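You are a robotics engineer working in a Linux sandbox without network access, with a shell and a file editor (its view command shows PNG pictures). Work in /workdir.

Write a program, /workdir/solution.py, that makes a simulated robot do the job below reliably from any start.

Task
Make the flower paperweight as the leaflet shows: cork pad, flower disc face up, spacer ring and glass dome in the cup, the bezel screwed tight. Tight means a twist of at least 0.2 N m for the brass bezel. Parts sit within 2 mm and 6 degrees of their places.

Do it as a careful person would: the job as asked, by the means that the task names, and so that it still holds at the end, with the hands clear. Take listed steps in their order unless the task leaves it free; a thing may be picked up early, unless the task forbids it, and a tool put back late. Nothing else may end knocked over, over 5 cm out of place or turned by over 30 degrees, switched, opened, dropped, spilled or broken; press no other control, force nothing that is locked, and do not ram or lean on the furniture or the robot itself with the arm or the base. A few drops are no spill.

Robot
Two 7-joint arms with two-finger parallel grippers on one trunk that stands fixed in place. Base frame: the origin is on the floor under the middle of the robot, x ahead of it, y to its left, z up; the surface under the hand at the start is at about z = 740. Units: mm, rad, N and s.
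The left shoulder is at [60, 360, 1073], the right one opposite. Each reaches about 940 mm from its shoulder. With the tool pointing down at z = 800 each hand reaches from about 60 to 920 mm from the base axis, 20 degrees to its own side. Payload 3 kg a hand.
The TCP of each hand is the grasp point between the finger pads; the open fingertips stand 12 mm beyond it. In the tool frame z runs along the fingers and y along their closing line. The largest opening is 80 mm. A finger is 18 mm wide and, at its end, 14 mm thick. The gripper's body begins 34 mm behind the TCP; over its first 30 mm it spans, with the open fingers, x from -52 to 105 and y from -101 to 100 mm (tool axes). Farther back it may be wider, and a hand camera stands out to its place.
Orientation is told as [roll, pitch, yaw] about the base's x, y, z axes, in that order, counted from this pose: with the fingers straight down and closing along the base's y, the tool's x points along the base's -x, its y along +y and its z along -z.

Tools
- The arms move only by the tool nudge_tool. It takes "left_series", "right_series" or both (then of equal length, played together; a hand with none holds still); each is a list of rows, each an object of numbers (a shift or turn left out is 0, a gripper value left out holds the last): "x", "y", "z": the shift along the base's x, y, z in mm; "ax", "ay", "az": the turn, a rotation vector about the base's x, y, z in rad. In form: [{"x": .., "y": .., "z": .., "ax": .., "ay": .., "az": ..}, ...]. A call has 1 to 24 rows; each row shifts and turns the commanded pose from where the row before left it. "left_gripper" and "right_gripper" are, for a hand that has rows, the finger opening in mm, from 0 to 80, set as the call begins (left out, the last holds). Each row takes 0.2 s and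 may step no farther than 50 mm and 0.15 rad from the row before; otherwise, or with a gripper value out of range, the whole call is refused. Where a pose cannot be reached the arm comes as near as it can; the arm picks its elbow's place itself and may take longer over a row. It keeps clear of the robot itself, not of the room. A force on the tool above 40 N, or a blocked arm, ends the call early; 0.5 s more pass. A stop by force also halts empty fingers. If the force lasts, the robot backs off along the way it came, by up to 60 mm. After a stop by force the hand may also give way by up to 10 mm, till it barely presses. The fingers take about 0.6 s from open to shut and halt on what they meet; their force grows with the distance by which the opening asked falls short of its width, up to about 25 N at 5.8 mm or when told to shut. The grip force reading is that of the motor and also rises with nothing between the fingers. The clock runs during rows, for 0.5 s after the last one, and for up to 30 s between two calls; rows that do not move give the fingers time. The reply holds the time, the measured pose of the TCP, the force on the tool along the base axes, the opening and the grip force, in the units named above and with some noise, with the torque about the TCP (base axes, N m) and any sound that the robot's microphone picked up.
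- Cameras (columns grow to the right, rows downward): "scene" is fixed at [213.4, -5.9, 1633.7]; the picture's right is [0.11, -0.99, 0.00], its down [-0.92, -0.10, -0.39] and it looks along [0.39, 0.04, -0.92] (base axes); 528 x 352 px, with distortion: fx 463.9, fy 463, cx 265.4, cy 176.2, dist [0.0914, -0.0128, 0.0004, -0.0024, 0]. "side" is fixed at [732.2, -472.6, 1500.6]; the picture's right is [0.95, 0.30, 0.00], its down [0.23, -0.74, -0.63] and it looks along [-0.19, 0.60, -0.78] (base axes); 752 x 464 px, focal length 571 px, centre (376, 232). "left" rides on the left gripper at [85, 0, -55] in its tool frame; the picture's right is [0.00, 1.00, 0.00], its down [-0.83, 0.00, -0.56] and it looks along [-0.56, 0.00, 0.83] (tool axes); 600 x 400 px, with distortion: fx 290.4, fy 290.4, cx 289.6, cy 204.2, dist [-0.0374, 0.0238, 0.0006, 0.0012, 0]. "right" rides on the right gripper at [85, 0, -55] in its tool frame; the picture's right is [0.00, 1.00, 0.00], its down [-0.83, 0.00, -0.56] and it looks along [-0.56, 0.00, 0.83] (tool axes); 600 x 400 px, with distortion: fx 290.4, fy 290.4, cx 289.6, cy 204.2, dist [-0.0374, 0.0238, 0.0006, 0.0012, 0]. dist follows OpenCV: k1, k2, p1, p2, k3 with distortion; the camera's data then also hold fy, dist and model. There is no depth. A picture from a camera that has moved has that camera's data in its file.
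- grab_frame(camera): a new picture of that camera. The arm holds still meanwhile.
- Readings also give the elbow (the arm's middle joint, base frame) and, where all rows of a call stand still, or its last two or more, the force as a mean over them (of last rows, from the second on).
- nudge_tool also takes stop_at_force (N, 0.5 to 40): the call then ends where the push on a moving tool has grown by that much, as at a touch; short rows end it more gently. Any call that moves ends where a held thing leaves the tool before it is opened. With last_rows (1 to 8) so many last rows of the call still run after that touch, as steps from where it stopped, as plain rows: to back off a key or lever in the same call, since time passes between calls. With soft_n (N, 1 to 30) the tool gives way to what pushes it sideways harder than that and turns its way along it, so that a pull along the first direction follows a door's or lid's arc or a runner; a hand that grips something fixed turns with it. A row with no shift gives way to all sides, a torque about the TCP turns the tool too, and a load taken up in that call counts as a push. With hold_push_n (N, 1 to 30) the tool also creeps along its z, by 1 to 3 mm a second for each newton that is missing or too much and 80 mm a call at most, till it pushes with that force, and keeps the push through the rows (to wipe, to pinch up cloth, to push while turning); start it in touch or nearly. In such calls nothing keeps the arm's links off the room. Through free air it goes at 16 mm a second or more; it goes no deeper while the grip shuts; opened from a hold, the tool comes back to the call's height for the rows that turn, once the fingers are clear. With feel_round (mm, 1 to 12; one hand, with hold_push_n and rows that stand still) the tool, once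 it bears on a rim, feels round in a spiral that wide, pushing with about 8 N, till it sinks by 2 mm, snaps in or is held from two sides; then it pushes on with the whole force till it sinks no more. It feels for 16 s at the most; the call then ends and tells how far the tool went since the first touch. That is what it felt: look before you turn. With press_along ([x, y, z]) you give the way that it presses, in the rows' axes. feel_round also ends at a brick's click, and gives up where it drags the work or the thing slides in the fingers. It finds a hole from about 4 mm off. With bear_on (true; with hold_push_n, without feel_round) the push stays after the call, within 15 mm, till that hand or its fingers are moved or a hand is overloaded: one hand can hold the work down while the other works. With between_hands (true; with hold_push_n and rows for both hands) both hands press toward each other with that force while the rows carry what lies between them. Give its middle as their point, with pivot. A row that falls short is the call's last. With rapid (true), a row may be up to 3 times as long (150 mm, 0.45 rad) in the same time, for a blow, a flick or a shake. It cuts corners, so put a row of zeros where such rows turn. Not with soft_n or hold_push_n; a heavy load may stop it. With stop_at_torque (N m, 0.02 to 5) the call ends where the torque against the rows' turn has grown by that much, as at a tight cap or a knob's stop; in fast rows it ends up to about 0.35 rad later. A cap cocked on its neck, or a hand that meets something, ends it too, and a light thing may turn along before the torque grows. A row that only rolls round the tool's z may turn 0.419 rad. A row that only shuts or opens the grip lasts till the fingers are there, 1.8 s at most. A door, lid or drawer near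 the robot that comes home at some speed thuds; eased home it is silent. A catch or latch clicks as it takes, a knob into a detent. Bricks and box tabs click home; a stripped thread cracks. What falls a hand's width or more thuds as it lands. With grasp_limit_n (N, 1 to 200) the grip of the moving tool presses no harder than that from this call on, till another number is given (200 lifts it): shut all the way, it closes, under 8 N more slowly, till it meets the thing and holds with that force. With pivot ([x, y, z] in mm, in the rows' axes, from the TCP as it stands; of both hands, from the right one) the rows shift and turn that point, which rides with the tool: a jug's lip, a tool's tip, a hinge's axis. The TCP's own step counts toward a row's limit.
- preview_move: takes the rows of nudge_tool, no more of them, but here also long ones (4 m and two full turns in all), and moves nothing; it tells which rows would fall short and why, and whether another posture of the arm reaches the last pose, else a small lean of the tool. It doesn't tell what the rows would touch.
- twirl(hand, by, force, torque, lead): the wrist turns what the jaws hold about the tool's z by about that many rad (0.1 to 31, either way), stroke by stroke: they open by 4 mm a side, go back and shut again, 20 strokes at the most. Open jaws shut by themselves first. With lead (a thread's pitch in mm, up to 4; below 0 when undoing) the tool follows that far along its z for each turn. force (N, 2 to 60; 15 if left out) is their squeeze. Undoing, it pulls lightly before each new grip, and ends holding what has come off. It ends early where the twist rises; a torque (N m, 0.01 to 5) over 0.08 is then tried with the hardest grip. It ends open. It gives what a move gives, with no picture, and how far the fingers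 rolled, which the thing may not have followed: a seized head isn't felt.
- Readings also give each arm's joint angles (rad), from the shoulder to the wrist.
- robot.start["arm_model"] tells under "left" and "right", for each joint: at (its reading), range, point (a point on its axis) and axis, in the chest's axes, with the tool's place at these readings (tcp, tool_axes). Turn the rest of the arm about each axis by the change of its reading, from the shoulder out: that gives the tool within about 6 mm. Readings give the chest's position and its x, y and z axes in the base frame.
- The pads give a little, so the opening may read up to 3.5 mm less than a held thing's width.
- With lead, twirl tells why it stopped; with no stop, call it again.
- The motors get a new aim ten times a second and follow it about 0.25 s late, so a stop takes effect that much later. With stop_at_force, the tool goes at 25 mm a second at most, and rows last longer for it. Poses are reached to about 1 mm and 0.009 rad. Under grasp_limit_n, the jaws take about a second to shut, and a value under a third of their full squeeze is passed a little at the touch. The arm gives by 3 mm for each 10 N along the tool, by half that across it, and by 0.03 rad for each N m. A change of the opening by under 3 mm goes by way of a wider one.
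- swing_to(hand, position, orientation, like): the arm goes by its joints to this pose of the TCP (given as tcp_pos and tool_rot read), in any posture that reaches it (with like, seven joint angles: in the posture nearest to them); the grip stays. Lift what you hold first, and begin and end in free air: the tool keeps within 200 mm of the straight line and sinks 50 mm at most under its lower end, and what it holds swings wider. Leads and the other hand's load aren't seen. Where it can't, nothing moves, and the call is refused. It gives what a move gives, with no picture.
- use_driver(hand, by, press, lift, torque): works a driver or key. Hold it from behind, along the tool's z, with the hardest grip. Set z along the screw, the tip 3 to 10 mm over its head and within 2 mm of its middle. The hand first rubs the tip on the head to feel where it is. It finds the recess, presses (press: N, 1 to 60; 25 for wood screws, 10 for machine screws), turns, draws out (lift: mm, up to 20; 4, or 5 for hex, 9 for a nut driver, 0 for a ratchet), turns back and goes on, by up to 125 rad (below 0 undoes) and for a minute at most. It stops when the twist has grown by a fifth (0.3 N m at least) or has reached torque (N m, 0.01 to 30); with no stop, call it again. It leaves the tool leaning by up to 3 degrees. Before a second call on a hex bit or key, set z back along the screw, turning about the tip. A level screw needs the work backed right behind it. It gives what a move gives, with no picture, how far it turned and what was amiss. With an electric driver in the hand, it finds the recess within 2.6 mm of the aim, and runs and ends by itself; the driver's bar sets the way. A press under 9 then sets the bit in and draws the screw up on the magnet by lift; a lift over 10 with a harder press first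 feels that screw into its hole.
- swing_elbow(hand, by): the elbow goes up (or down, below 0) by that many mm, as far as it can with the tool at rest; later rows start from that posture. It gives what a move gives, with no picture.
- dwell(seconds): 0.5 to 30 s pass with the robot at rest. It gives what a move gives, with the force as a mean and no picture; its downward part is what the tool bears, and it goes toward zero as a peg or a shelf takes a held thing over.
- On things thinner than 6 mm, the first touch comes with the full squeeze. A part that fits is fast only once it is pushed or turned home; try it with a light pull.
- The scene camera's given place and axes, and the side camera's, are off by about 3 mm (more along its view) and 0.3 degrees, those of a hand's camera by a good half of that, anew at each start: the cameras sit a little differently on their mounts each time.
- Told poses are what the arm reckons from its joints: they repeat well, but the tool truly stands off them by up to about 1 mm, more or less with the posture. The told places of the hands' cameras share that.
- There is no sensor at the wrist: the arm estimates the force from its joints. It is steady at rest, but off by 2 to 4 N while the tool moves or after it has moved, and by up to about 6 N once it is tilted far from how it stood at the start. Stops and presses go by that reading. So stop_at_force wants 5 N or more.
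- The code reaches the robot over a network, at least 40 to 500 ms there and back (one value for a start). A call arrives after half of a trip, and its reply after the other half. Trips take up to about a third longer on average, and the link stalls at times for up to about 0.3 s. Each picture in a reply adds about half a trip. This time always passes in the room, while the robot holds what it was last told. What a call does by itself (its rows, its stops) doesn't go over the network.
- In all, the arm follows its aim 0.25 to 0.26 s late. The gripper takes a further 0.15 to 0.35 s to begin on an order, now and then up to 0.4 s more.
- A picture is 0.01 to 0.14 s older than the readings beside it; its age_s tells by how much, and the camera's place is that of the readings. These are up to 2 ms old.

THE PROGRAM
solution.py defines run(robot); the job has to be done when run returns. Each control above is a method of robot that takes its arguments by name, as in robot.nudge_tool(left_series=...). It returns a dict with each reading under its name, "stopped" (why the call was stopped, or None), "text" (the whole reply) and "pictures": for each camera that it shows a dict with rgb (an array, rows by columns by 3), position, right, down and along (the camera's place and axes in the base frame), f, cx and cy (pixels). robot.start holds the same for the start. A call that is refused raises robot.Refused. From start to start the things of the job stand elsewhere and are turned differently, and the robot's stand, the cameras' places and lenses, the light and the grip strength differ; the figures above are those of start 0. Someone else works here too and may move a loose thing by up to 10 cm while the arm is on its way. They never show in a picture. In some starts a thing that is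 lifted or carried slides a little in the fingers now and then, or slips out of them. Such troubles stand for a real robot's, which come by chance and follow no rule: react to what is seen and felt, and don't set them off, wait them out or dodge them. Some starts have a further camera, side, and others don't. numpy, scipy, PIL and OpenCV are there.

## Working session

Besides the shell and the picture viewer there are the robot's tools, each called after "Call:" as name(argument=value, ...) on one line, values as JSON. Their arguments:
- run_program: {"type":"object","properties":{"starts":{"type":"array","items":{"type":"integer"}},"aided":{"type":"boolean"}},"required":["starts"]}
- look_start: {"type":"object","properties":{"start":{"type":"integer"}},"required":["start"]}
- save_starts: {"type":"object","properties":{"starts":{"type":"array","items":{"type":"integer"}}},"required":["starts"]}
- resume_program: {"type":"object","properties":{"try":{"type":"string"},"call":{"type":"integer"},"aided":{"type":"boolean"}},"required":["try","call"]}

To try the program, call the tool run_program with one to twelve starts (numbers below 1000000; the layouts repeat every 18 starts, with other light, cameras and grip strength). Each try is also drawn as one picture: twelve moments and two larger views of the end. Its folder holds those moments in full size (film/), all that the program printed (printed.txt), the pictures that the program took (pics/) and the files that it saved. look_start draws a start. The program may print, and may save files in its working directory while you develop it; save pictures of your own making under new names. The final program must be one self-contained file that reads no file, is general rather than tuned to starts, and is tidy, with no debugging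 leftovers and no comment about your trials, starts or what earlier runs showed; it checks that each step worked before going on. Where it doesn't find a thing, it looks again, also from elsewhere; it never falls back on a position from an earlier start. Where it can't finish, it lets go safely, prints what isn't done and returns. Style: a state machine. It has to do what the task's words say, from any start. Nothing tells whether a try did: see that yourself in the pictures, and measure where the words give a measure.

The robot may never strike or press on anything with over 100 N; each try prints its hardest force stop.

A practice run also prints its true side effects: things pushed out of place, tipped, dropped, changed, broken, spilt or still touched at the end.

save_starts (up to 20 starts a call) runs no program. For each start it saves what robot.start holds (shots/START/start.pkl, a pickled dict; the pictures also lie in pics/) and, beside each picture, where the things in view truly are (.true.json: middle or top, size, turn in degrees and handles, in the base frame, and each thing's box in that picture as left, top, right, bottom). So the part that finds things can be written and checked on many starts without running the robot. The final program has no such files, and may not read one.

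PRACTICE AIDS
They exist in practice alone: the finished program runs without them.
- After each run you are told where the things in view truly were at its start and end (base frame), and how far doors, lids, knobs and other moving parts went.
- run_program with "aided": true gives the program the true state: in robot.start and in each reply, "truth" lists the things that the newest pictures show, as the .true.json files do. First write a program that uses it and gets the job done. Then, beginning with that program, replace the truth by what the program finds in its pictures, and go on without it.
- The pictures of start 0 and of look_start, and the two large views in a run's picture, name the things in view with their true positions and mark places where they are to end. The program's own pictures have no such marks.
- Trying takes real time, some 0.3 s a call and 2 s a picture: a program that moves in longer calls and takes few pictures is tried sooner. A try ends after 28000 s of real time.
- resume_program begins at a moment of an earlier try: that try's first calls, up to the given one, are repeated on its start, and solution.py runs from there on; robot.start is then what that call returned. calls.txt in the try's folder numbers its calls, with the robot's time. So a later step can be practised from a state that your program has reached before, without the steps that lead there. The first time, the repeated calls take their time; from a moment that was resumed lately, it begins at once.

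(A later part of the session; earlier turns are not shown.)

```bash
cd /workdir && cat src/c_vision.py
```

```text
# ---------------------------------------------------------------- seeing


def direction(angle):
    return np.stack([np.cos(angle), np.sin(angle), np.zeros_like(angle)], -1)


def wrap(angle):
    return (angle + np.pi) % (2 * np.pi) - np.pi


def at_height(point, z):
    return np.array([point[0], point[1], z], float)


def ramp(value, zero, one):
    return np.clip((value - zero) / (one - zero), 0, 1)


def log_colour(rgb):
    """Red and blue against green, and the lightness."""
    red, green, blue = np.moveaxis(np.log(np.maximum(rgb, 0) + 8), -1, 0)
    return np.stack([red - green, blue - green, green], -1)


class View:
    """A picture with its camera. Colours are judged against the table's, which cancels the light's cast."""

    TINTS = {  # middle and spread of red and blue
        "table": (0.0, 0.0, 0.13, 0.12),
        "glass": (0.05, -0.04, 0.16, 0.16),
        "cork": (0.49, -0.57, 0.14, 0.17),
        "brass": (0.45, -1.15, 0.25, 0.45),
        "purple": (0.8, 0.62, 0.35, 0.4),
        "grey": (0.21, -0.19, 0.15, 0.16),
        "marble": (0.13, -0.33, 0.11, 0.15),
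    }

    def __init__(self, picture, shift=0.0):
        self.rgb = np.asarray(picture["rgb"], np.float32)
        self.pos = np.array(picture["position"], float) + shift
        self.axes = np.array([picture["right"], picture["down"], picture["along"]], float)
        self.f = np.array([picture["f"], picture.get("fy", picture["f"])], float)
        self.c = np.array([picture["cx"], picture["cy"]], float)
        self.dist = np.array(picture.get("dist", np.zeros(5)), float)
        self.open = np.zeros(self.rgb.shape[:2], np.uint8)
        self.open[2:-2, 2:-2] = 1
        self.table = self.table_colour()
        self.field = self.edge_field()

    def hide(self, corners):
        """Leave out what a convex body with these corners covers."""
        cv2.fillConvexPoly(self.open, cv2.convexHull(self.project(corners).astype(np.int32)), 0)
        self.field[self.open == 0] = 0

    def project(self, points):
        d = (np.asarray(points, float) - self.pos) @ self.axes.T
        z = np.maximum(d[..., 2], 1.0)
        x, y = np.clip(d[..., 0] / z, -2, 2), np.clip(d[..., 1] / z, -2, 2)
        k1, k2, p1, p2, k3 = self.dist
        r2 = x * x + y * y
        g = 1 + r2 * (k1 + r2 * (k2 + r2 * k3))
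        u = x * g + 2 * p1 * x * y + p2 * (r2 + 2 * x * x)
        v = y * g + p1 * (r2 + 2 * y * y) + 2 * p2 * x * y
        return np.stack([u, v], -1) * self.f + self.c

    def sees(self, uv):
        height, width = self.open.shape
        return self.open[np.clip(uv[..., 1], 0, height - 1).astype(int), np.clip(uv[..., 0], 0, width - 1).astype(int)] > 0

    def sample(self, uv):
        uv = np.asarray(uv, np.float32)
        return cv2.remap(self.rgb, uv[..., 0], uv[..., 1], cv2.INTER_CUBIC, borderMode=cv2.BORDER_REPLICATE)

    def table_colour(self):
        colours = log_colour(cv2.blur(self.rgb, (5, 5))[::4, ::4]).reshape(-1, 3)
        blueness = colours[:, 1] - colours[:, 0]
        blueness[colours[:, 0] > 0.1] = -1
        return np.median(colours[blueness > np.percentile(blueness, 95) - 0.14], 0)

    def edge_field(self):
        """Each pixel's edge direction, as the doubled angle; faint and strong edges count nearly alike."""
        smooth = cv2.GaussianBlur(self.rgb, (0, 0), 0.8)
        gx, gy = cv2.Sobel(smooth, -1, 1, 0) / 8, cv2.Sobel(smooth, -1, 0, 1) / 8
        xx, yy, xy = (gx * gx).sum(2), (gy * gy).sum(2), (gx * gy).sum(2)
        energy = xx + yy
        return np.dstack([xx - yy, 2 * xy]) / (energy + 6 * np.sqrt(energy) + 6)[..., None]

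    def tint(self, name, uv):
        """How well a sheet of pixels agrees with a tint, from 0 to 1."""
        rgb = self.sample(uv)
        red, blue, light = np.moveaxis(log_colour(rgb) - self.table, -1, 0)
        if name in ("dark line", "bright line"):
            ridge = light - cv2.GaussianBlur(light, (0, 0), 4.0 / CELL)
            return ramp(ridge if name == "bright line" else -ridge, 0.02, 0.15)
        mid_red, mid_blue, wide_red, wide_blue = self.TINTS["grey" if name == "white" else name]
        match = np.exp(-(((red - mid_red) / wide_red) ** 2 + ((blue - mid_blue) / wide_blue) ** 2) ** 2)
        if name == "white":
            match *= ramp(light, -0.1, 0.2)
        glare = ramp(rgb[..., :2].min(-1), 235, 250)
        return np.maximum(match, glare * {"white": 1.0, "brass": 0.5, "marble": 0.3}.get(name, 0.0))


@dataclass
class Pose:
    place: np.ndarray
    normal: np.ndarray
    share: float  # of the outline that lies on edges

    @property
    def tilt(self):
        return np.arccos(min(self.normal[2], 1.0))


def outline(view, place, edges, normal=UP, count=96):
    """Offsets and tangents of the circles that the camera sees of a round thing."""
    to_camera = view.pos - place
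    a = to_camera - normal * (to_camera @ normal)
    a /= np.linalg.norm(a)
    angles = (np.arange(count) + 0.5) * 2 * np.pi / count
    radial = np.outer(np.cos(angles), a) + np.outer(np.sin(angles), np.cross(normal, a))
    offsets, tangents = [], []
    for radius, height, half in edges:
        near = radial @ to_camera > radius
        beside = ~near & (np.cos(angles) > -0.5)
        keep = {"all": near | ~near, "far": ~near, "near": near, "sides": beside}[half]
        offsets.append(radius * radial[keep] + height * normal)
        tangents.append(np.cross(normal, radial[keep]))
    return np.vstack(offsets), np.vstack(tangents)


def nearest_edges(view, points, tangents, reach):
    """Per outline point: its pixel, the way across the outline, how far off the edge lies, and its strength."""
    uv = view.project(points)
    along = view.project(points + 0.1 * tangents) - uv
    along /= np.linalg.norm(along, axis=1, keepdims=True) + 1e-9
    across = along[:, ::-1] * [1, -1]
    steps = np.arange(-reach - 0.75, reach + 0.76, 0.25)
    grid = uv[:, None] + steps[None, :, None] * across[:, None]
    colour = sum(view.sample(grid + s * along[:, None]) for s in (-1.2, 0, 1.2)) / 3
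    slope, steps = np.linalg.norm(colour[:, 6:] - colour[:, :-6], axis=2), steps[3:-3]
    rows = np.arange(len(uv))
    k = np.argmax(slope * np.exp(-0.5 * (steps / reach) ** 2), 1)
    for _ in range(4):
        k = np.clip(k, 1, len(steps) - 2)
        low, mid, high = slope[rows, k - 1], slope[rows, k], slope[rows, k + 1]
        peak = mid >= np.maximum(low, high)
        k = k + np.where(high > low, 1, -1) * ~peak
    good = peak & (mid > 6) & view.sees(uv)
    offset = steps[k] + 0.125 * (low - high) / np.minimum(low - 2 * mid + high, -1e-3)
    return uv, across, offset * good, good * np.minimum(mid / 30, 1)


def fit_outline(view, place, edges, normal=UP, free=3):
    """Pull the outline onto the picture's edges: along x and y (free 2), z too (3), and by tilting (5)."""
    place = np.array(place, float)
    for reach in (3, 2, 1.5, 1.5):
        offsets, tangents = outline(view, place, edges, normal)
        uv, across, off, strength = nearest_edges(view, place + offsets, tangents, reach)
        moves = [np.broadcast_to(axis, offsets.shape) for axis in np.eye(3)]
        moves += [np.cross(axis, offsets) / 20 for axis in np.eye(3)[:2]]
        slopes = np.stack([((view.project(place + offsets + 0.05 * m) - uv) * across).sum(1) / 0.05 for m in moves[:free]], 1)
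        step, weight = np.zeros(5), strength
        for scale in np.linspace(reach, max(reach / 4, 0.4), 6):
            step[:free] = np.linalg.solve(slopes.T @ (slopes * weight[:, None]) + 0.01 * np.eye(free), slopes.T @ (weight * off))
            miss = off - slopes @ step[:free]
            weight = strength / (1 + (miss / scale) ** 2) ** 2
        place += step[:3]
        normal = Rot.from_rotvec([step[3] / 20, step[4] / 20, 0]).apply(normal)
    hits = np.sum((strength > 0) & (np.abs(miss) < 0.7))
    return Pose(place, normal, hits / max(view.sees(uv).sum(), 0.7 * len(uv)))


def locate(view, guess, edges, span=7.0, heights=(0.0,), normals=(UP,), free=3, step=0.5):
    """The pose, within span of the guess, in which the outline agrees best with the picture."""
    steps = np.arange(-span, span + 0.01, step)
    places = guess + np.stack(np.meshgrid(steps, steps, heights), -1).reshape(-1, 3)
    best = []
    for normal in normals:
        offsets, tangents = outline(view, guess, edges, normal, 48)
        along = view.project(guess + offsets + 0.1 * tangents) - view.project(guess + offsets)
        twice = 2 * np.arctan2(along[:, 1], along[:, 0])
        uv = view.project(places[:, None] + offsets).astype(np.float32)
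        field = cv2.remap(view.field, uv[..., 0], uv[..., 1], cv2.INTER_LINEAR)
        score = -(field[..., 0] * np.cos(twice) + field[..., 1] * np.sin(twice)).mean(1)
        best.append((score.max(), places[score.argmax()], normal))
    _, place, normal = max(best, key=lambda entry: entry[0])
    return fit_outline(view, place, edges, normal, free)


def chart_of(near, far, right, left):
    return np.stack(np.meshgrid(np.arange(near, far, CELL), np.arange(right, left, CELL), [0.0], indexing="ij"), -1)[:, :, 0]


CELL = 2.0
CHART = chart_of(380, 1000, -520, 520)
TILTED = [Rot.from_rotvec(tilt * axis).apply(UP) for tilt in (0.15, 0.3, 0.45, 0.6) for axis in direction(np.arange(12) * np.pi / 6)]


def band_mean(image, inner, outer):
    steps = np.arange(-np.ceil(outer / CELL), np.ceil(outer / CELL) + 1) * CELL
    radius = np.hypot(steps[:, None], steps)
    kernel = ramp(radius, inner - CELL / 2, inner + CELL / 2) * ramp(radius, outer + CELL / 2, outer - CELL / 2)
    return np.maximum(cv2.filter2D(image.astype(np.float32), -1, kernel / kernel.sum()), 0)


def likeness(view, part, foot, chart=CHART):
    """How much each cell of the chart looks like the part standing at that height, and whether it is seen."""
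    uv = view.project(chart + (foot + part.colours_at) * UP)
    score = np.prod([band_mean(view.tint(tint, uv), inner, outer) for inner, outer, tint in part.colours], 0)
    return score, band_mean(view.sees(uv), 0, part.radius + 2) > 0.9


def has_colours(view, part, place):
    score, _ = likeness(view, part, place[2], chart_of(place[0] - 50, place[0] + 50, place[1] - 50, place[1] + 50))
    return score[len(score) // 2, len(score) // 2] > 0.08


def recognise(view, part, guess, span, depth):
    """The part's pose close by the guess, or None. A disc may lie aslant."""
    pose = locate(view, guess, part.edges, span, np.arange(-depth, depth + 0.1, 1.5))
    if part.disc:
        aslant = fit_outline(view, pose.place, part.edges, free=5)
        if aslant.share < 0.7:
            aslant = locate(view, guess, part.edges, 14.0, np.arange(-12, 13, 3.0), TILTED, free=5, step=1.0)
        if aslant.tilt > 0.05 and aslant.share > pose.share:
            pose = aslant
    print("   see", part.name, round(pose.share, 2), np.round(pose.place, 1), round(np.degrees(pose.tilt), 1))  #DBG
    return pose if pose.share > 0.62 else None


def candidates(views, part, foot, allowed, count=3):
    """The places that look most like the part in all the views together."""
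    total, seen_by = 0.0, 0.0
    for view in views:
        score, seen = likeness(view, part, foot)
        total, seen_by = total + cv2.dilate(score * seen, np.ones((3, 3))), seen_by + seen
    score = cv2.blur(total / np.maximum(seen_by, 1.5), (3, 3)) * allowed
    for _ in range(count):
        cell = np.unravel_index(score.argmax(), score.shape)
        yield CHART[cell] + foot * UP, score[cell]
        score = score * (np.linalg.norm(CHART - CHART[cell], axis=2) > 20)


def search(views, part, feet, allowed):
    """The likeliest pose of the part, standing at one of the given heights, and how sure that is."""
    best = (None, 0.0)
    for foot in feet:
        for place, colour in candidates(views, part, foot, allowed):
            border = place + part.radius * direction(np.arange(8) * np.pi / 4)
            fits = [locate(view, place, part.edges, 6.0, free=2) for view in views if view.sees(view.project(border)).all()]
            if fits:
                share = np.mean([fit.share for fit in fits])
                pose = Pose(np.average([fit.place for fit in fits], 0, [fit.share ** 4 + 1e-6 for fit in fits]), UP, share)
                best = max(best, (pose, colour * share ** 2), key=lambda entry: entry[1])
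    return best


def leaflet_foot(views):
    """The line where the leaflet stands on the table: the way it faces away from us, and its distance."""
    white, seen = 0.0, 0.0
    for view in views:
        uv = view.project(CHART + TABLE * UP)
        white, seen = white + view.tint("white", uv) * view.sees(uv), seen + view.sees(uv)
    use = (seen > 0) & (np.abs(CHART[..., 1]) < 300) & (CHART[..., 0] > 600)
    white, cells = white[use] / seen[use], CHART[use]
    best = (0.0, None)
    for away in direction(np.radians(np.arange(-20.0, 20.5))):
        rows = np.bincount((cells @ away / CELL).astype(int), white) * CELL
        rise = np.convolve(rows, np.r_[np.ones(6), -np.ones(6)] / 6, "same")
        long_enough = np.flatnonzero(rise > 110)
        if len(long_enough):
            k = long_enough[0] + np.argmax(rise[long_enough[0]:long_enough[0] + 10])
            best = max(best, (rise[k], (away, k * CELL)), key=lambda entry: entry[0])
    return best[1]


def bare_table(views):
    """The cells of the chart that some view shows as bare table."""
    bare = 0.0
    for view in views:
        uv = view.project(CHART + TABLE * UP)
        bare = np.maximum(bare, cv2.blur(view.tint("table", uv) * view.sees(uv), (2, 2)))
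    return bare > 0.5


def base_turn(views, cup, near=None):
    """The way from the cup to the name plate, from the marble's silhouette against the table."""
    near_end, far_end, half = MARBLE
    along, across = np.linspace(near_end + 5, far_end - 5, 24), np.linspace(5 - half, half - 5, 10)
    border = np.array([(x, side * half, 0, side) for x in along for side in (-1, 1)]
                      + [(end, y, np.sign(end), 0) for y in across for end in (near_end, far_end)])
    turns = np.radians(np.arange(0, 360, 0.5)) if near is None else near + np.radians(np.arange(-40, 40, 0.25))
    ahead, left = direction(turns)[:, None], direction(turns + np.pi / 2)[:, None]
    points = cup + border[:, :1] * ahead + border[:, 1:2] * left
    outward = border[:, 2:3] * ahead + border[:, 3:] * left
    score = 0.0
    for view in views:
        facing = ((view.pos - points) * outward).sum(-1, keepdims=True) > 0
        silhouette = points + np.where(facing, -RIM_TOP, MARBLE_TOP - RIM_TOP) * UP
        for gap in (1.0, 2.0, 4.0):
            outer, inner = view.project(silhouette + gap * outward), view.project(silhouette - gap * outward)
            contrast = view.tint("table", outer) - view.tint("table", inner)
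            score = score + (contrast * view.sees(outer) * view.sees(inner)).mean(1)
    return wrap(turns[np.argmax(score)])


def rest_turn(views, disc):
    """The direction of the rails under a disc."""
    turns = np.radians(np.arange(-90.0, 90.0))
    rails = np.array([(way * x, y) for way in (-1, 1) for x in range(26, 120, 3) for y in (-14, -11, -8, 8, 11, 14)])
    points = disc + rails[:, :1] * direction(turns)[:, None] + rails[:, 1:] * direction(turns + np.pi / 2)[:, None]
    score = 0.0
    for view in views:
        uv = view.project(points)
        score = score + (view.tint("cork", uv) * view.sees(uv)).mean(1)
    return turns[np.argmax(score)]


def leaf_turn(view, place):
    """The way from the flower disc's middle to the leaf."""
    turns = np.radians(np.arange(360.0))
    uv = view.project(place + FLOWER.height * UP + np.arange(8, 19, 0.5)[:, None, None] * direction(turns))
    red, blue, light = np.moveaxis(log_colour(view.sample(uv)), -1, 0)
    paper_red, paper_blue, paper_light = (np.median(channel[-4:]) for channel in (red, blue, light))
    leaf = (ramp(paper_light - light, 0.2, 0.7) * ramp(paper_blue - blue + paper_red - red, 0.0, 0.3)).sum(0)
    turn = turns[np.argmax(np.convolve(np.tile(leaf, 3), np.ones(41), "same")[360:720])]
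    for _ in range(3):
        off = wrap(turns - turn)
        weight = leaf * (np.abs(off) < 0.6)
        turn += (weight @ off) / max(weight.sum(), 1e-6)
    return wrap(turn)
```

```bash
cd /workdir && cat src/d_hand.py src/e_bench.py
```

```text
# ---------------------------------------------------------------- the arms


class Stopped(Exception):
    """A move ended early or fell short."""


def attitude(yaw, lean=0.0):
    """The tool's turn from straight down; with lean the fingers point away from the camera's side."""
    return Rot.from_euler("xyz", [0.0, -lean, yaw])


def tips_from_grip(yaw, lean):
    """From the grip point to the middle of the fingertips: leaning fingers grip near their low edge."""
    return 5.0 * ramp(lean, 0.0, 0.1) * direction(yaw) + FINGER * np.sin(abs(lean)) * UP


class Hand:
    """One arm, steered by a yaw, a lean and its grip point, which is level with the fingers' lowest edge."""

    STILL = {"x": 0.0}

    def __init__(self, robot, side):
        self.robot, self.side = robot, side
        self.sign = 1.0 if side == "left" else -1.0
        self.shoulder = np.add(robot.start["chest position"], robot.start["arm_model"][side]["point"][0])
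        self.mount = np.zeros(3)  # how far the camera sits from its told place, in the tool's axes
        self.calibrated = False
        self.yaw = self.lean = 0.0
        self.read(robot.start)
        self.resync()

    def read(self, reply):
        def reading(name):
            return np.array(reply[f"{self.side}_{name}"], float)

        self.rot = Rot.from_euler("xyz", reading("tool_rot"))
        self.tips = reading("tcp_pos") - TIP * self.rot.apply(UP)
        self.force, self.twist = reading("ft_force"), reading("ft_torque")[2]
        self.width = float(reading("width"))
        self.stopped = reply.get("stopped")

    @property
    def point(self):
        return self.tips - tips_from_grip(self.yaw, self.lean)

    def resync(self):
        _, pitch, yaw = self.rot.as_euler("xyz")
        self.yaw, self.lean = self.yaw + wrap(yaw - self.yaw), -pitch
        self.aim, self.aim_rot = self.point, self.rot

    def bearing(self, point):
        return np.arctan2(point[1] - self.shoulder[1], point[0] - self.shoulder[0])

    def stretch(self, point, yaw, lean):
        """The distance from the shoulder to the wrist; the arm is straight at 719."""
        axis = np.cos(lean) * UP - np.sin(lean) * direction(yaw)
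        gap = self.shoulder - (point + tips_from_grip(yaw, lean) + 219.0 * axis)
        return np.hypot(np.linalg.norm(np.cross(gap, axis), axis=-1) - 88.0, (gap * axis).sum(-1))

    def reaches(self, point, yaw, lean):
        wrist = self.sign * (yaw - self.bearing(point))
        return (self.stretch(point, yaw, lean) < 701) & (wrist > -3.4) & (wrist < 1.6)

    def rows_to(self, point, yaw=None, lean=None, step=35.0):
        start = np.r_[self.aim, self.yaw, self.lean]
        end = np.r_[point, self.yaw if yaw is None else yaw, self.lean if lean is None else lean]
        change = end - start
        count = int(max(1, np.ceil(np.linalg.norm(change[:3]) / step), np.ceil(np.linalg.norm(change[3:]) / 0.13)))
        tcp = self.aim + tips_from_grip(self.yaw, self.lean) + TIP * self.aim_rot.apply(UP)
        rows = []
        for pose in np.linspace(start, end, count + 1)[1:]:
            rot = attitude(*pose[3:])
            shift = pose[:3] + tips_from_grip(*pose[3:]) + TIP * rot.apply(UP) - tcp
            turn = (rot * self.aim_rot.inv()).as_rotvec()
            rows.append(dict(zip(("x", "y", "z", "ax", "ay", "az"), map(float, np.r_[shift, turn]))))
            tcp, self.aim_rot = tcp + shift, rot
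        self.aim, (self.yaw, self.lean) = end[:3], end[3:]
        return rows

    def send(self, rows, opening=None, **options):
        if opening is not None:
            options[f"{self.side}_gripper"] = float(opening)
        for k in range(0, len(rows), 24):
            try:
                self.read(self.robot.nudge_tool(**{f"{self.side}_series": rows[k:k + 24]}, **options))
            except self.robot.Refused as refusal:
                self.stopped = f"refused: {refusal}"
            if self.stopped:
                self.resync()
                raise Stopped(self.stopped)

    def move(self, point, yaw=None, lean=None, step=35.0, opening=None):
        """Go straight through free air, and make sure of having arrived."""
        for _ in range(2):
            self.send(self.rows_to(point, yaw, lean, step) + [self.STILL], opening)
            off, turned = np.linalg.norm(self.point - point), (self.rot * self.aim_rot.inv()).magnitude()
            if off < 3.5 and turned < 0.03:
                return
            print("   again", np.round(self.point - point, 1), np.round((self.rot * self.aim_rot.inv()).as_rotvec(), 3))  #DBG
            yaw, lean, opening = self.yaw, self.lean, None
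            self.resync()
        raise Stopped(f"the {self.side} hand fell short")

    def rise(self, z, step=35.0):
        if self.aim[2] < z - 1:
            self.send(self.rows_to(at_height(self.aim, min(self.aim[2] + 6, z)), step=3.0) + self.rows_to(at_height(self.aim, z), step=step))

    def grip(self, opening, **options):
        self.send([self.STILL], opening, **options)

    def settle(self, point, within, hop=3.0):
        """Hop onto a place till the reading agrees; the joints don't follow very small steps."""
        aim = np.array(point, float)
        for _ in range(5):
            self.send(self.rows_to(aim + hop * UP) + [self.STILL] + self.rows_to(aim, step=1.5) + [self.STILL] * 2)
            error = self.point - point
            if (np.abs(error) <= within).all():
                break
            aim -= 0.7 * np.clip(error, -1.5, 1.5)
        print("   settle", _, np.round(error, 2), np.round((self.rot * self.aim_rot.inv()).as_rotvec(), 3))  #DBG

    def lower(self, z, gently=True):
        """Go down to z; true if something was met on the way."""
        line = self.aim, self.aim_rot, self.yaw, self.lean
        try:
            self.send(self.rows_to(at_height(self.aim, z), step=1.0 if gently else 5.0), stop_at_force=5.0 if gently else 9.0)
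        except Stopped as stop:
            if "as much as was asked" not in str(stop):
                raise
            _, self.aim_rot, self.yaw, self.lean = line
            self.aim = at_height(line[0], self.point[2])
            return True
        return False

    def feel(self, expected, beyond=9.0):
        """The height at which something is met, gently over the last stretch; None if nothing is."""
        if self.aim[2] > expected + 6 and self.lower(expected + 4, gently=False):
            self.send(self.rows_to(self.aim + 4 * UP))
            expected, beyond = self.aim[2] - 4, 9.0
        if not self.lower(expected - beyond):
            return None
        print("   felt", np.round(self.point, 2), self.force)  #DBG
        return self.point[2]

    def press(self, push, rest, turn=0.0):
        """Steer the push downward toward the given force and ease the sideways load, turning meanwhile."""
        load = self.force - rest
        shift = np.r_[np.clip(0.15 * load[:2], -1, 1), np.clip(0.33 * (load[2] - push), -5, 5)]
        self.send(self.rows_to(self.aim + shift, self.yaw + turn, step=2.0) + [self.STILL] * 3)

    def look(self):
        picture = self.robot.grab_frame(camera=self.side)["pictures"][self.side]
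        fingers = [[(x * (9 + 3 * root), side * (self.width / 2 + y * (16 + 17 * root)), 46 * root)
                    for x, y, root in product((-1, 1), (0, 1), (0, 1))] for side in (-1, 1)]
        view = View(picture, self.rot.apply(self.mount))
        for corners in fingers:
            view.hide(self.tips + self.rot.apply(corners))
        return view


# ---------------------------------------------------------------- planning

HOVER = TABLE + 77.0  # fingertips at this height pass over everything but the leaflet
YAWS = np.radians(np.arange(-250.0, 250.0, 2.5))
LEANS = (0.0, 0.1, 0.18, 0.26, 0.34)
BODY = np.array(list(product((-105.0, 52.0), (-101.0, 101.0), (46.0,))))  # the gripper's low corners: ahead, left, up
LEAFLET_SLOPE = 0.55  # it leans back by at least this much for each mm of height
RIM_OPENING = 47.0  # the fingertips then clear the dome and stand on the rim or the bezel


@dataclass
class Stance:
    hand: Hand
    yaw: float
    lean: float
    cost: float


def opening_for(part):
    return min(2 * part.radius + 20, 80.0)


def cheapest(stances):
    return min((stance for stance in stances if np.isfinite(stance.cost)), key=lambda stance: stance.cost, default=None)


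def best_yaw(hand, lean, costs):
    k = np.argmin(costs)
    return Stance(hand, YAWS[k], lean, costs[k])


class Bench:
    """What is known of the table, and where a hand fits in among the things on it."""

    def __init__(self):
        self.leaflet = None  # the way it faces away, and its distance
        self.bare = None  # the chart of bare table
        self.cup = None  # the middle of the rim
        self.turn = None  # the way from the cup to the name plate
        self.poses = {}  # of the loose parts
        self.rails = {}  # their direction, under the discs that lie on the rest
        self.leaf = 0.0  # the way that the flower's leaf points
        self.blocked = []  # places and yaws where the fingers met something
        self.placed = []
        self.lid = 0.0  # the bezel's top above the rim

    def take_stock(self, views, loose, needed, sure):
        """Find everything anew in these views; false if the leaflet, the cup or the needed part is missing."""
        self.leaflet = leaflet_foot(views) or self.leaflet
        if self.leaflet is None:
            return False
        allowed = CHART @ self.leaflet[0] < self.leaflet[1] - 15
        self.bare = bare_table(views) & allowed
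        cup, score = search(views, self.cup_model(), [TABLE + RIM_TOP], allowed)
        print("   cup", cup and np.round(cup.place), round(score, 3), "leaflet", self.leaflet[1])  #DBG
        if score < 0.6 * sure:
            return False
        self.cup = cup.place if self.cup is None else at_height(cup.place, self.cup[2])
        self.turn = base_turn(views, cup.place)
        self.poses.clear()
        for part in loose:
            feet = [REST_TOP if part.disc else 0.0]
            if part is needed:
                feet = [0.0, REST_TOP, MARBLE_TOP, RIM_TOP]
            pose, score = search(views, part, TABLE + np.array(feet), allowed)
            print("  ", part.name, pose and np.round(pose.place), round(score, 3))  #DBG
            if score > (sure if part is needed else 0.08):
                self.note(part, pose, views)
        return needed in self.poses or needed not in loose

    def note(self, part, pose, views):
        self.poses[part] = pose
        self.rails.pop(part, None)
        if views and part.disc and abs(pose.place[2] - TABLE - REST_TOP) < 4 and pose.tilt < 0.1:
            self.rails[part] = rest_turn(views, pose.place)
        if views and part is FLOWER:
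            self.leaf = leaf_turn(min(views, key=lambda view: np.linalg.norm(view.pos - pose.place)), pose.place)

    def cup_model(self):
        """The cup as it looks with what is in it now."""
        if BEZEL in self.placed:
            return replace(CUP, edges=((20.2, self.lid - 0.5, "near"), (28.5, self.lid - 0.5, "sides")))
        if DOME in self.placed:
            return replace(CUP, edges=((22.55, 0, "near"), (22.55, 0, "sides"), (25.85, 0, "sides"), (25.6, 0, "near")))
        return CUP

    def obstacles(self, but):
        """The middle of the top and the radius of each upright cylinder that is in the way."""
        for part, pose in self.poses.items():
            if part is not but:
                yield pose.place + part.height * UP, part.radius
        if but is not CUP:
            yield self.cup, CUP.radius
            for along in (-4.0, 24.0, 52.0):
                yield self.cup + along * direction(self.turn) + (MARBLE_TOP - RIM_TOP) * UP, 34.0
            if DOME in self.placed:
                yield self.cup + (DOME.seat + DOME.height) * UP, DOME.grip_width / 2

    def fits(self, hand, point, yaw, lean, opening=80.0, but=None):
        """Whether the hand can stand there without touching anything; yaw may be an array."""
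        ahead = np.cos(lean) * direction(yaw) + np.sin(lean) * UP
        left = direction(yaw + np.pi / 2)
        axes = np.stack([ahead, left, np.cross(ahead, left)], -2)
        tips = point + tips_from_grip(yaw, lean)
        span = opening / 2 + FINGER_THICK
        corners = tips[..., None, :] + np.vstack([BODY, list(product((-FINGER, FINGER), (-span, span), (0,)))]) @ axes
        away, distance = self.leaflet
        fits = hand.reaches(point, yaw, lean) & (corners @ away < distance - 12 + LEAFLET_SLOPE * (corners[..., 2] - TABLE)).all(-1)
        for top, radius in self.obstacles(but):
            x, y, z = np.moveaxis((axes @ (top - tips)[..., None])[..., 0], -1, 0)
            under_body = (x > BODY[:, 0].min() - radius) & (x < BODY[:, 0].max() + radius) & (abs(y) < BODY[:, 1].max() + radius)
            by_fingers = np.hypot(np.maximum(abs(x) - FINGER, 0), np.maximum(abs(y) - span - 0.4 * z, 0)) < radius + 2
            fits &= ~(under_body & (z + radius * np.sin(lean) > BODY[0, 2] - 4)) & ~(by_fingers & (top[2] > point[2] + 2))
        return fits

    def effort(self, hand, point, lean, opening, but, yaw=YAWS):
        """What each yaw costs there: infinite where the hand doesn't fit."""
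        cost = 12 * lean + 0.3 * abs(yaw - hand.bearing(point)) + 1.5 * ramp(hand.stretch(point, yaw, lean), 675, 701)
        return np.where(self.fits(hand, point, yaw, lean, opening, but), cost, np.inf)

    def bare_share(self, points):
        cells = np.rint((points - CHART[0, 0])[..., :2] / CELL).astype(int).clip(0, np.array(self.bare.shape) - 1)
        return self.bare[cells[..., 0], cells[..., 1]].mean(-1)

    def pick_effort(self, hand, part, lean):
        pose = self.poses[part]
        opening = opening_for(part)
        cost = self.effort(hand, pose.place + part.grip_height * UP, lean, opening, part)
        prints = np.array(list(product((-FINGER, 0, FINGER), np.outer((-1, 1), opening / 2 + np.array([0, 7, 14])).ravel())))
        prints = pose.place + prints[:, :1] * direction(YAWS)[:, None] + prints[:, 1:] * direction(YAWS + np.pi / 2)[:, None]
        cost += 2 * (1 - self.bare_share(prints))
        if pose.tilt > 0.1 or part in self.rails:
            along = np.arctan2(pose.normal[1], pose.normal[0]) if pose.tilt > 0.1 else self.rails[part]
            askew = abs(wrap(2 * (YAWS - along))) / 2
            cost += np.where(askew < np.radians(17), 2 * askew, np.inf)
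        for place, yaw in self.blocked:
            if np.linalg.norm((place - pose.place)[:2]) < 10:
                cost += 8 * (np.cos(2 * (YAWS - yaw)) > 0.5)
        return cost

    def place_effort(self, hand, part, lean, yaw=YAWS):
        return self.effort(hand, self.cup, lean, opening_for(part), CUP, yaw)

    def flower_turns(self, leaf):
        """The turns, either way round, that bring the leaf to where the leaflet shows it."""
        return wrap(self.turn + LEAF - leaf) + 2 * np.pi * np.arange(-1, 2)

    def plan_pick(self, hands, part, at_work=None):
        """The best stance for taking the part; one that can go on to the cup is worth much more."""
        stances = []
        for hand, lean in product(hands, LEANS):
            if part is FLOWER:
                onward = np.min([self.place_effort(hand, part, lean, YAWS + turn) for turn in self.flower_turns(self.leaf)], 0)
            else:
                onward = self.place_effort(hand, part, lean).min()
            cost = self.pick_effort(hand, part, lean) + np.minimum(onward, 12.0) + 1.5 * (hand is not at_work)
            stances.append(best_yaw(hand, lean, cost))
        return cheapest(stances)

    def plan_place(self, hand, part):
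        """The stance in which the hand can set what it holds into the cup, or None."""
        if part is FLOWER:
            return cheapest(Stance(hand, yaw, hand.lean, self.place_effort(hand, part, hand.lean, yaw))
                            for yaw in hand.yaw + self.flower_turns(self.leaf))
        return cheapest([best_yaw(hand, hand.lean, self.place_effort(hand, part, hand.lean) + 0.4 * abs(YAWS - hand.yaw))])

    def plan_turning(self, hands, point, but, sweep):
        """A stance from which the hand can turn by half the sweep either way."""
        halves = np.linspace(-sweep / 2, sweep / 2, 7)
        return cheapest(best_yaw(hand, lean, np.max([self.effort(hand, point, lean, 64.0, but, YAWS + half) for half in halves], 0))
                        for hand, lean in product(hands, LEANS))

    def plan_spot(self, hands, hand, part):
        """A bare spot where the hand can leave the part, and from which a hand can take it to the cup."""
        taker = cheapest(best_yaw(other, lean, self.place_effort(other, part, lean)) for other, lean in product(hands, LEANS))
        room = cv2.distanceTransform(self.bare.astype(np.uint8), cv2.DIST_L2, 5)[::5, ::5] * CELL
        spots = CHART[::5, ::5] + TABLE * UP
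        for top, radius in self.obstacles(part):
            room = np.minimum(room, np.linalg.norm((spots - top)[..., :2], axis=-1) - radius)
        detour = np.linalg.norm(spots - hand.aim, axis=-1) + np.linalg.norm(spots - self.cup, axis=-1)
        cost = np.where(room > part.radius + 15, detour - 8 * np.minimum(room, part.radius + 35), np.inf)
        for k in np.argsort(cost, axis=None)[:np.isfinite(cost).sum()]:
            spot = spots.reshape(-1, 3)[k]
            if taker and taker.hand.stretch(spot, taker.hand.bearing(spot), 0.0) > 680:
                continue
            stance = cheapest([best_yaw(hand, hand.lean, self.effort(hand, spot, hand.lean, opening_for(part), part) + 0.4 * abs(YAWS - hand.yaw))])
            if stance:
                return spot, stance
        return None, None

    def route(self, hand, point, yaw, lean):
        """Waypoints to a pose: straight there, or by way of the near side where that is in the way."""
        start, end = np.r_[hand.aim, hand.yaw, hand.lean], np.r_[point, yaw, lean]
        for retreat in (0.0, 60.0, 120.0, 180.0):
            back = np.r_[-retreat * self.leaflet[0], 0, 0]
            poses = np.linspace(start + back, end + back, 12)[1:-1]
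            if all(self.fits(hand, at_height(pose, max(pose[2], HOVER)), pose[3], pose[4], but=CUP) for pose in poses):
                return [start + back, end + back, end] if retreat else [end]
        return [end]
```

```bash
cd /workdir && cat src/f_job.py
```

```text
# ---------------------------------------------------------------- the job

VANTAGES = ((555, 170), (680, 170), (560, 340), (460, 170))  # of the left hand; the right one's are mirrored
VANTAGE_HEIGHT = TABLE + 250.0
PARKED = (450, 450)
STROKE = 1.5  # how far the fingers turn the bezel at a time
SCREWED_DOWN = 5.9  # the bezel's top above the rim
RUN_PUSH, TIGHT_PUSH = 15.0, 32.0
TIGHT = 0.27  # N m: the twist asked for, with a margin for the reading


class State(Enum):
    SURVEY = auto()
    CHOOSE = auto()
    CALIBRATE = auto()
    PICK = auto()
    PLACE = auto()
    SET_ASIDE = auto()
    CHECK = auto()
    SWEEP_IN = auto()
    SCREW = auto()
    UNDO = auto()
    TIGHTEN = auto()
    RECOVER = auto()
    DONE = auto()
    FAILED = auto()


TRIES = {State.SURVEY: 7, State.CHOOSE: 20, State.PICK: 12, State.PLACE: 12, State.SCREW: 40, State.TIGHTEN: 12, State.UNDO: 2}


class Job:
    """The state machine. Each state is the method of its name, and returns the next state."""

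    def __init__(self, robot):
        self.hands = [Hand(robot, "left"), Hand(robot, "right")]
        self.hand = self.hands[0]  # the one at work
        self.bench = Bench()
        self.stance = None
        self.holding = False
        self.unchecked = False  # the part may be in the cup, but that hasn't been confirmed
        self.lids = []  # the bezel's height before each stroke
        self.trouble = None

    @property
    def part(self):
        """The part whose turn it is, or None when all are in."""
        return next((part for part in ORDER if part not in self.bench.placed), None)

    def run(self):
        state, visits = State.SURVEY, Counter()
        while state not in (State.DONE, State.FAILED):
            visits[state, self.part] += 1
            if visits[state, self.part] > TRIES.get(state, 6):
                state = self.fail(f"the step {state.name} keeps failing")
                break
            print(state.name, self.part and self.part.name, self.hand.side)  #DBG
            try:
                state = getattr(self, state.name.lower())()
            except Stopped as stop:
                print(f"Stopped in {state.name}: {stop}")
                state = State.RECOVER
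        self.withdraw()
        if state is State.DONE:
            print("The paperweight is assembled and its bezel is tight.")
        else:
            undone = [f"the {part.name} is not in place" for part in ORDER if part not in self.bench.placed]
            print(f"Not finished, as {self.trouble}: {', '.join(undone + ['the bezel is not tight'])}.")

    def fail(self, trouble):
        self.trouble = trouble
        return State.FAILED

    # ---- moves and looks that the states share

    def park(self, hand):
        place = np.array([PARKED[0], hand.sign * PARKED[1], VANTAGE_HEIGHT])
        if np.linalg.norm(hand.aim - place) > 10:
            self.travel(hand, place, 0.0, 0.0)

    def take(self, hand):
        """Put a hand to work, with the other out of its way."""
        for other in self.hands:
            if other is not hand:
                self.park(other)
        self.hand = hand

    def travel(self, hand, point, yaw, lean, opening=None):
        """Rise, cross the table and go on to the point. A held part is kept low, so it can't fall far."""
        height = HOVER
        if self.holding and hand is self.hand and DOME not in self.bench.placed:
            height = self.bench.cup[2] + 8 + self.part.grip_height
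        hand.rise(height)
        end = at_height(point, height) if self.holding and hand is self.hand else point
        for pose in self.bench.route(hand, end, yaw, lean) if self.bench.leaflet else [np.r_[end, yaw, lean]]:
            hand.move(pose[:3], pose[3], pose[4], opening=opening)
        if end is not point:
            hand.move(point)

    def hover(self, point, stance, opening=None):
        self.take(stance.hand)
        self.travel(stance.hand, at_height(point, HOVER), stance.yaw, stance.lean, opening)

    def see_cup(self, view, span=8.0):
        """Bring the cup's place up to date; false if it isn't where it was."""
        bench = self.bench
        depth = 1.5 if self.hand.calibrated else 6.0
        pose = recognise(view, bench.cup_model(), bench.cup, span, 0.0 if DOME in bench.placed and self.hand.calibrated else depth)
        if pose is None or abs(pose.place[2] - TABLE - RIM_TOP) > depth + 3:
            return False
        bench.cup = at_height(pose.place, bench.cup[2]) if BEZEL in bench.placed else pose.place
        bench.turn = base_turn([view], bench.cup, near=bench.turn)
        return True

    def see_part(self, view, part):
        """Bring a loose part's pose up to date; false if it isn't where it was."""
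        bench = self.bench
        pose = recognise(view, part, bench.poses[part].place, 10.0, 3.0 if self.hand.calibrated else 6.0)
        if pose is None or (part.disc and pose.tilt < 0.1 and not has_colours(view, part, pose.place)):
            return False
        bench.note(part, pose, [view])
        return True

    def look_twice(self, see):
        """Try a look, and if it shows nothing another from a little farther back."""
        hand = self.hand
        if see(hand.look()):
            return True
        start = hand.aim
        hand.move(start - 25 * direction(hand.bearing(start)))
        found = see(hand.look())
        hand.move(start)
        return found

    def see_held(self, view):
        """The pose of the part in the fingers, which is then left out of the view."""
        hand, part = self.hand, self.part
        pose = recognise(view, part, hand.point - part.grip_height * UP, 6.0, 3.0 if part.disc else 7.5)
        if pose is not None and part is FLOWER:
            self.bench.leaf = leaf_turn(view, pose.place)
        foot = hand.point - part.grip_height * UP if pose is None else pose.place
        border = (part.radius + 1) * direction(np.arange(24) * np.pi / 12)
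        view.hide(np.vstack([foot + border - UP, foot + border + part.height * UP]))
        return pose

    def check_grip(self):
        if not -4.0 < self.hand.width - self.part.grip_width < 7.0:
            raise Stopped(f"the {self.part.name} is not in the fingers")

    def let_go(self, opening):
        self.hand.grip(opening)
        self.holding = False
        self.hand.rise(HOVER)

    def resume(self):
        """The state that goes on from what is known now."""
        if self.holding:
            return State.PLACE
        if self.part is None:
            return State.SCREW
        return State.CHECK if self.unchecked else State.CHOOSE

    def withdraw(self):
        """Set down what is held, and take both hands well clear."""
        try:
            if self.holding and self.set_aside() is not State.CHOOSE:
                self.hand.feel(TABLE)
                self.let_go(80.0)
            for hand in sorted(self.hands, key=lambda hand: hand.aim[2]):
                self.park(hand)
        except Stopped as stop:
            print(f"Stopped while withdrawing: {stop}")

    # ---- the states

    def survey(self):
        """Look over the table from above, from more places until the cup and the next part are found."""
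        views = []
        for count, (x, y) in enumerate(VANTAGES, 1):
            for hand in sorted(self.hands, key=lambda hand: hand.aim[2]):
                if not (self.holding and hand is self.hand):
                    self.travel(hand, np.array([x, hand.sign * y, VANTAGE_HEIGHT]), 0.0, 0.0, opening=80.0)
                    views.append(hand.look())
                elif count == 1:
                    self.travel(hand, np.array([x, hand.sign * (y + 110), HOVER]), -0.4 * hand.sign, hand.lean)
                    self.see_held(view := hand.look())
                    views.append(view)
            loose = [part for part in ORDER if part not in self.bench.placed and not (part is self.part and (self.holding or self.unchecked))]
            if count > 1 and self.bench.take_stock(views, loose, self.part, sure=0.05 if count < len(VANTAGES) else 0.015):
                if self.part in loose and np.linalg.norm((self.bench.poses[self.part].place - self.bench.cup)[:2]) < 30:
                    self.unchecked = True
                return self.resume()
        return self.fail("the base, the leaflet or the next part can't be found")

    def choose(self):
        """Plan the next pick. Hands that will be needed are calibrated first, while the cup is still open."""
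        bench = self.bench
        if self.part not in bench.poses:
            return State.SURVEY
        plans = [bench.plan_pick(self.hands, self.part, self.hand)]
        plans += [bench.plan_pick(self.hands, part) for part in bench.poses if part is not self.part]
        if plans[0] is None:
            return self.fail(f"no hand can get at the {self.part.name}")
        for plan in plans[::-1]:
            if plan and not plan.hand.calibrated:
                self.stance = plan
                return State.CALIBRATE
        self.stance = plans[0]
        return State.PICK

    def calibrate(self):
        """Find where the hand's camera really sits, from two turned views of one thing and a touch on the rim."""
        bench, hand = self.bench, self.stance.hand
        for part in [CUP, *(part for part in ORDER if part in bench.poses)]:
            place = bench.cup if part is CUP else bench.poses[part].place
            stance = bench.plan_turning([hand], place if part is CUP else at_height(place, HOVER), part, 1.2)
            if stance:
                break
        else:
            hand.calibrated = True
            return self.resume()
        height, equations, seen = TABLE + RIM_TOP if part is CUP else place[2], [], []
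        for turn in (0.6, -0.6):
            self.hover(place, replace(stance, yaw=stance.yaw + turn), opening=64.0)
            if not self.look_twice(self.see_cup if part is CUP else lambda view: self.see_part(view, part)):
                return State.SURVEY
            place = bench.cup if part is CUP else bench.poses[part].place
            equations.append(np.hstack([-hand.rot.as_matrix(), np.eye(3)[:, :2]]))
            seen.append(place - height * UP)
        solution = np.linalg.lstsq(np.vstack(equations), np.concatenate(seen), rcond=None)[0]
        print("   mount", np.round(solution, 2))  #DBG
        if np.linalg.norm(solution[:3]) > 9:
            return State.CALIBRATE
        place[:] = *solution[3:], height
        if part is CUP:
            hand.move(at_height(place, HOVER), opening=RIM_OPENING)
            felt = hand.feel(height + bench.lid)
            hand.rise(HOVER)
            if felt is None or abs(felt - bench.lid - height) > 4:
                return State.CALIBRATE
            solution[2] += felt - bench.lid - height
            place[2] = felt - bench.lid
        hand.mount, hand.calibrated = solution[:3], True
        return self.resume()

    def pick(self):
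        bench, part, hand = self.bench, self.part, self.stance.hand
        self.hover(bench.poses[part].place, self.stance, opening_for(part))
        if not self.look_twice(lambda view: self.see_part(view, part)):
            return State.SURVEY
        stance = bench.plan_pick(self.hands, part, hand)
        if stance is None or stance.hand is not hand:
            return State.CHOOSE
        pose = bench.poses[part]
        print("   stance", round(stance.yaw, 2), stance.lean, round(stance.cost, 1), round(hand.stretch(pose.place, stance.yaw, stance.lean)))  #DBG
        self.hover(pose.place, stance)
        foot = pose.place[2]
        floor = foot - REST_TOP if part in bench.rails else foot
        if pose.tilt > 0.1:
            felt = hand.feel(foot, beyond=2.0)
            foot = hand.point[2] - part.grip_height if felt is None else felt
        else:
            felt = hand.feel(floor)
            if felt is not None and felt > floor + 3:
                bench.blocked.append((pose.place, stance.yaw))
                hand.rise(HOVER)
                return State.CHOOSE
            foot += 0.0 if felt is None else felt - floor
        hand.settle(at_height(pose.place, foot + part.grip_height), (0.8, 0.8, 0.25 if part.disc else 0.6))
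        hand.grip(0.0, grasp_limit_n=part.squeeze)
        print("   grip", hand.width)  #DBG
        self.holding = True
        self.check_grip()
        del bench.poses[part]
        return State.PLACE

    def place(self):
        bench, part, hand = self.bench, self.part, self.hand
        stance = bench.plan_place(hand, part)
        if stance is None:
            return State.SET_ASIDE
        yaw_before = hand.yaw
        self.hover(bench.cup, stance)
        bench.leaf += hand.yaw - yaw_before
        self.check_grip()
        view = hand.look()
        held = self.see_held(view)
        if not self.see_cup(view):
            return State.SURVEY
        if held is None or held.tilt > 0.12:
            return State.SET_ASIDE
        offset = hand.point - held.place
        print("   offset", np.round(offset, 2), "base", round(np.degrees(bench.turn), 1), "leaf", round(np.degrees(wrap(bench.leaf - LEAF)), 1))  #DBG
        yaw = hand.yaw
        if part is FLOWER:
            turn = min(bench.flower_turns(bench.leaf), key=abs)
            if abs(turn) > 0.15:
                return State.PLACE
            yaw, offset, bench.leaf = yaw + turn, attitude(turn).apply(offset), bench.leaf + turn
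        target = bench.cup + offset
        clear = DOME.seat + DOME.height + 3 if part is BEZEL else 2.5
        hand.move(at_height(target, HOVER), yaw)
        hand.settle(at_height(target, max(target[2], bench.cup[2]) + clear), (0.3, 0.3, 1.5))
        expected = bench.cup[2] if part.disc else target[2] + part.seat
        felt = hand.feel(expected)
        print("   above expected", felt and round(felt - expected, 2))  #DBG
        self.check_grip()
        if felt is None or felt > expected + (4.0 if part.disc else 1.3):
            hand.rise(HOVER)
            return State.PLACE
        self.unchecked = True
        self.let_go(2 * part.radius + 9)
        return State.CHECK

    def set_aside(self):
        """Leave the held part on bare table, to be taken afresh or by the other hand."""
        bench, part, hand = self.bench, self.part, self.hand
        spot, stance = bench.plan_spot(self.hands, hand, part)
        if stance is None:
            return self.fail(f"there is no room to set the {part.name} down")
        yaw_before = hand.yaw
        self.hover(spot, stance)
        bench.leaf += hand.yaw - yaw_before
        self.check_grip()
        view = hand.look()
        self.see_held(view)
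        seen = view.sees(view.project(CHART + TABLE * UP)) & (np.linalg.norm((CHART - spot)[..., :2], axis=-1) < part.radius + 12)
        if bare_table([view])[seen].mean() < 0.9:
            bench.bare[seen] = False
            return State.SET_ASIDE
        hand.feel(TABLE + part.grip_height, beyond=part.grip_height + 9)
        self.let_go(opening_for(part))
        bench.note(part, Pose(spot, UP, 1.0), [])
        return State.CHOOSE

    def check(self):
        """Make sure that the part lies flat on its seat."""
        bench, part = self.bench, self.part
        stance = bench.plan_turning([hand for hand in self.hands if hand.calibrated], bench.cup, CUP, 0.0)
        if np.linalg.norm((self.hand.aim - bench.cup)[:2]) < 10:
            stance = Stance(self.hand, self.hand.yaw, self.hand.lean, 0.0)
        if stance is None:
            return self.fail("no hand reaches the cup")
        self.hover(bench.cup, stance, opening=64.0)
        hand, view = self.hand, self.hand.look()
        if part.disc:
            self.see_cup(view, span=4.0)
        seat = bench.cup + part.seat * UP
        if not part.edges_in_cup:
            hand.move(at_height(seat, HOVER), opening=0.0)
            felt = hand.feel(seat[2] + part.height)
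            hand.rise(HOVER)
            above = -np.inf if felt is None else felt - seat[2] - part.height
        else:
            pose = recognise(view, replace(part, edges=part.edges_in_cup), seat, 3.0, 1.5)
            above = -np.inf if pose is None else pose.place[2] - seat[2] + part.radius * pose.tilt
            if pose is not None and np.linalg.norm((pose.place - seat)[:2]) > 1.6:
                above = np.inf
        print("   above seat", round(above, 2))  #DBG
        if abs(above) < (2.5 if part is BEZEL else 1.2):
            return self.accept(view)
        lying = recognise(view, part, bench.cup, 16.0, 3.0)
        if above > 0 or lying:
            bench.poses[part] = lying or Pose(bench.cup.copy(), UP, 0.0)
            return State.SWEEP_IN
        self.unchecked = False
        return State.SURVEY

    def accept(self, view):
        bench, part = self.bench, self.part
        if part is FLOWER:
            seat = bench.cup + part.seat * UP
            if not has_colours(view, part, seat):
                return self.fail("the flower disc lies face down in the cup")
            print("   leaf off", round(np.degrees(min(bench.flower_turns(leaf_turn(view, seat)), key=abs)), 1))  #DBG
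        if part is BEZEL:
            bench.lid = part.seat + part.height
        bench.placed.append(part)
        bench.poses.pop(part, None)
        self.unchecked = False
        return self.resume()

    def sweep_in(self):
        """Push a part that is caught on the rim to the middle, with fingers that close just over the rim."""
        bench, part, hand = self.bench, self.part, self.hand
        offset = at_height(bench.poses.pop(part).place - bench.cup, 0.0)
        across = np.arctan2(offset[1], offset[0]) + np.pi / 2
        for wanted, start in ((across, bench.cup + offset / 2), (across + np.pi / 2, bench.cup)):
            askew = abs(wrap(2 * (YAWS - wanted))) / 2
            stance = cheapest(best_yaw(hand, lean, bench.effort(hand, bench.cup, lean, 80.0, CUP) + 8 * askew) for lean in LEANS)
            if stance is None:
                return self.fail("no hand reaches the cup")
            self.hover(start, stance, opening=80.0)
            if not hand.lower(bench.cup[2] + 3, gently=False):
                hand.settle(start + 0.6 * UP, (1.0, 1.0, 0.3))
                hand.move(bench.cup + 0.6 * UP, step=3.0)
                hand.grip(2 * part.radius, grasp_limit_n=5.0)
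            self.let_go(80.0)
        return State.CHECK

    def stroke(self, push, way=-1.0, parts=2):
        """Press on the bezel and turn it once through; returns the twists that were met, or None if it isn't there."""
        bench = self.bench
        stance = bench.plan_turning([hand for hand in self.hands if hand.calibrated], bench.cup + bench.lid * UP, CUP, STROKE)
        if stance is None:
            raise Stopped("no hand can turn the bezel")
        if np.linalg.norm((self.hand.aim - bench.cup)[:2]) > 5 or self.hand.aim[2] > HOVER - 5:
            self.stance = stance
            self.hover(bench.cup, replace(stance, yaw=stance.yaw - way * STROKE / 2), opening=64.0)
            if not self.look_twice(self.see_cup):
                return None
            self.hand.move(at_height(bench.cup, HOVER), opening=RIM_OPENING)
            if self.hand.lower(bench.cup[2] + bench.lid + 5, gently=False):
                self.hand.rise(HOVER)
                return None
        else:
            self.hand.move(self.hand.aim, self.stance.yaw - way * STROKE / 2)
            self.see_cup(self.hand.look(), span=2.5)
        hand, top = self.hand, bench.cup + bench.lid * UP
        hand.send(hand.rows_to(top + 2.0 * UP) + [hand.STILL] * 3)
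        rest = hand.force
        felt = hand.feel(top[2])
        if felt is None:
            hand.rise(HOVER)
            return None
        bench.lid = felt - bench.cup[2]
        for _ in range(2 if push < TIGHT_PUSH else 3):
            hand.press(push, rest)
        twists = []
        for _ in range(parts):
            hand.press(push, rest, way * STROKE / parts)
            twists.append(-way * hand.twist)
        print("   lid", round(bench.lid, 2), "twists", np.round(twists, 2), hand.force - rest, "base", round(np.degrees(bench.turn), 1))  #DBG
        hand.send(hand.rows_to(at_height(bench.cup, felt + 5), step=5.0))
        return twists

    def screw(self):
        """One stroke with a light push, till the bezel is down on the dome's flange."""
        if self.stroke(RUN_PUSH) is None:
            return State.SURVEY
        self.lids.append(self.bench.lid)
        stalled = len(self.lids) > 4 and self.lids[-5] - self.lids[-1] < 0.5
        return State.TIGHTEN if stalled or self.bench.lid < SCREWED_DOWN + 0.5 else State.SCREW

    def undo(self):
        """The bezel has stopped short of its seat: turn it back, so that the thread can take anew."""
        for _ in range(3):
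            if self.stroke(TIGHT_PUSH, way=1.0) is None:
                return State.SURVEY
        self.lids.clear()
        return State.SCREW

    def tighten(self):
        """One stroke with a hard push; the fingers have to meet the full twist all through it."""
        twists = self.stroke(TIGHT_PUSH, parts=8)
        if twists is None:
            return State.SURVEY
        if np.mean(twists) < TIGHT:
            return State.TIGHTEN
        if self.bench.lid > SCREWED_DOWN + 1.2:
            return State.UNDO
        print(f"The bezel is down on its seat and withstands a twist of {np.mean(twists):.2f} N m.")
        return State.DONE

    def recover(self):
        """After a stop: see whether the part is still held, get clear, and look again."""
        hand = self.hand
        hand.send([hand.STILL] * 3)
        if self.holding and not -4.0 < hand.width - self.part.grip_width < 7.0:
            self.holding = False
            self.unchecked = np.linalg.norm((hand.point - self.bench.cup)[:2]) < 60
            hand.grip(opening_for(self.part))
        hand.rise(HOVER)
        return self.resume() if self.holding or self.unchecked else State.SURVEY


def run(robot):
    Job(robot).run()
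```

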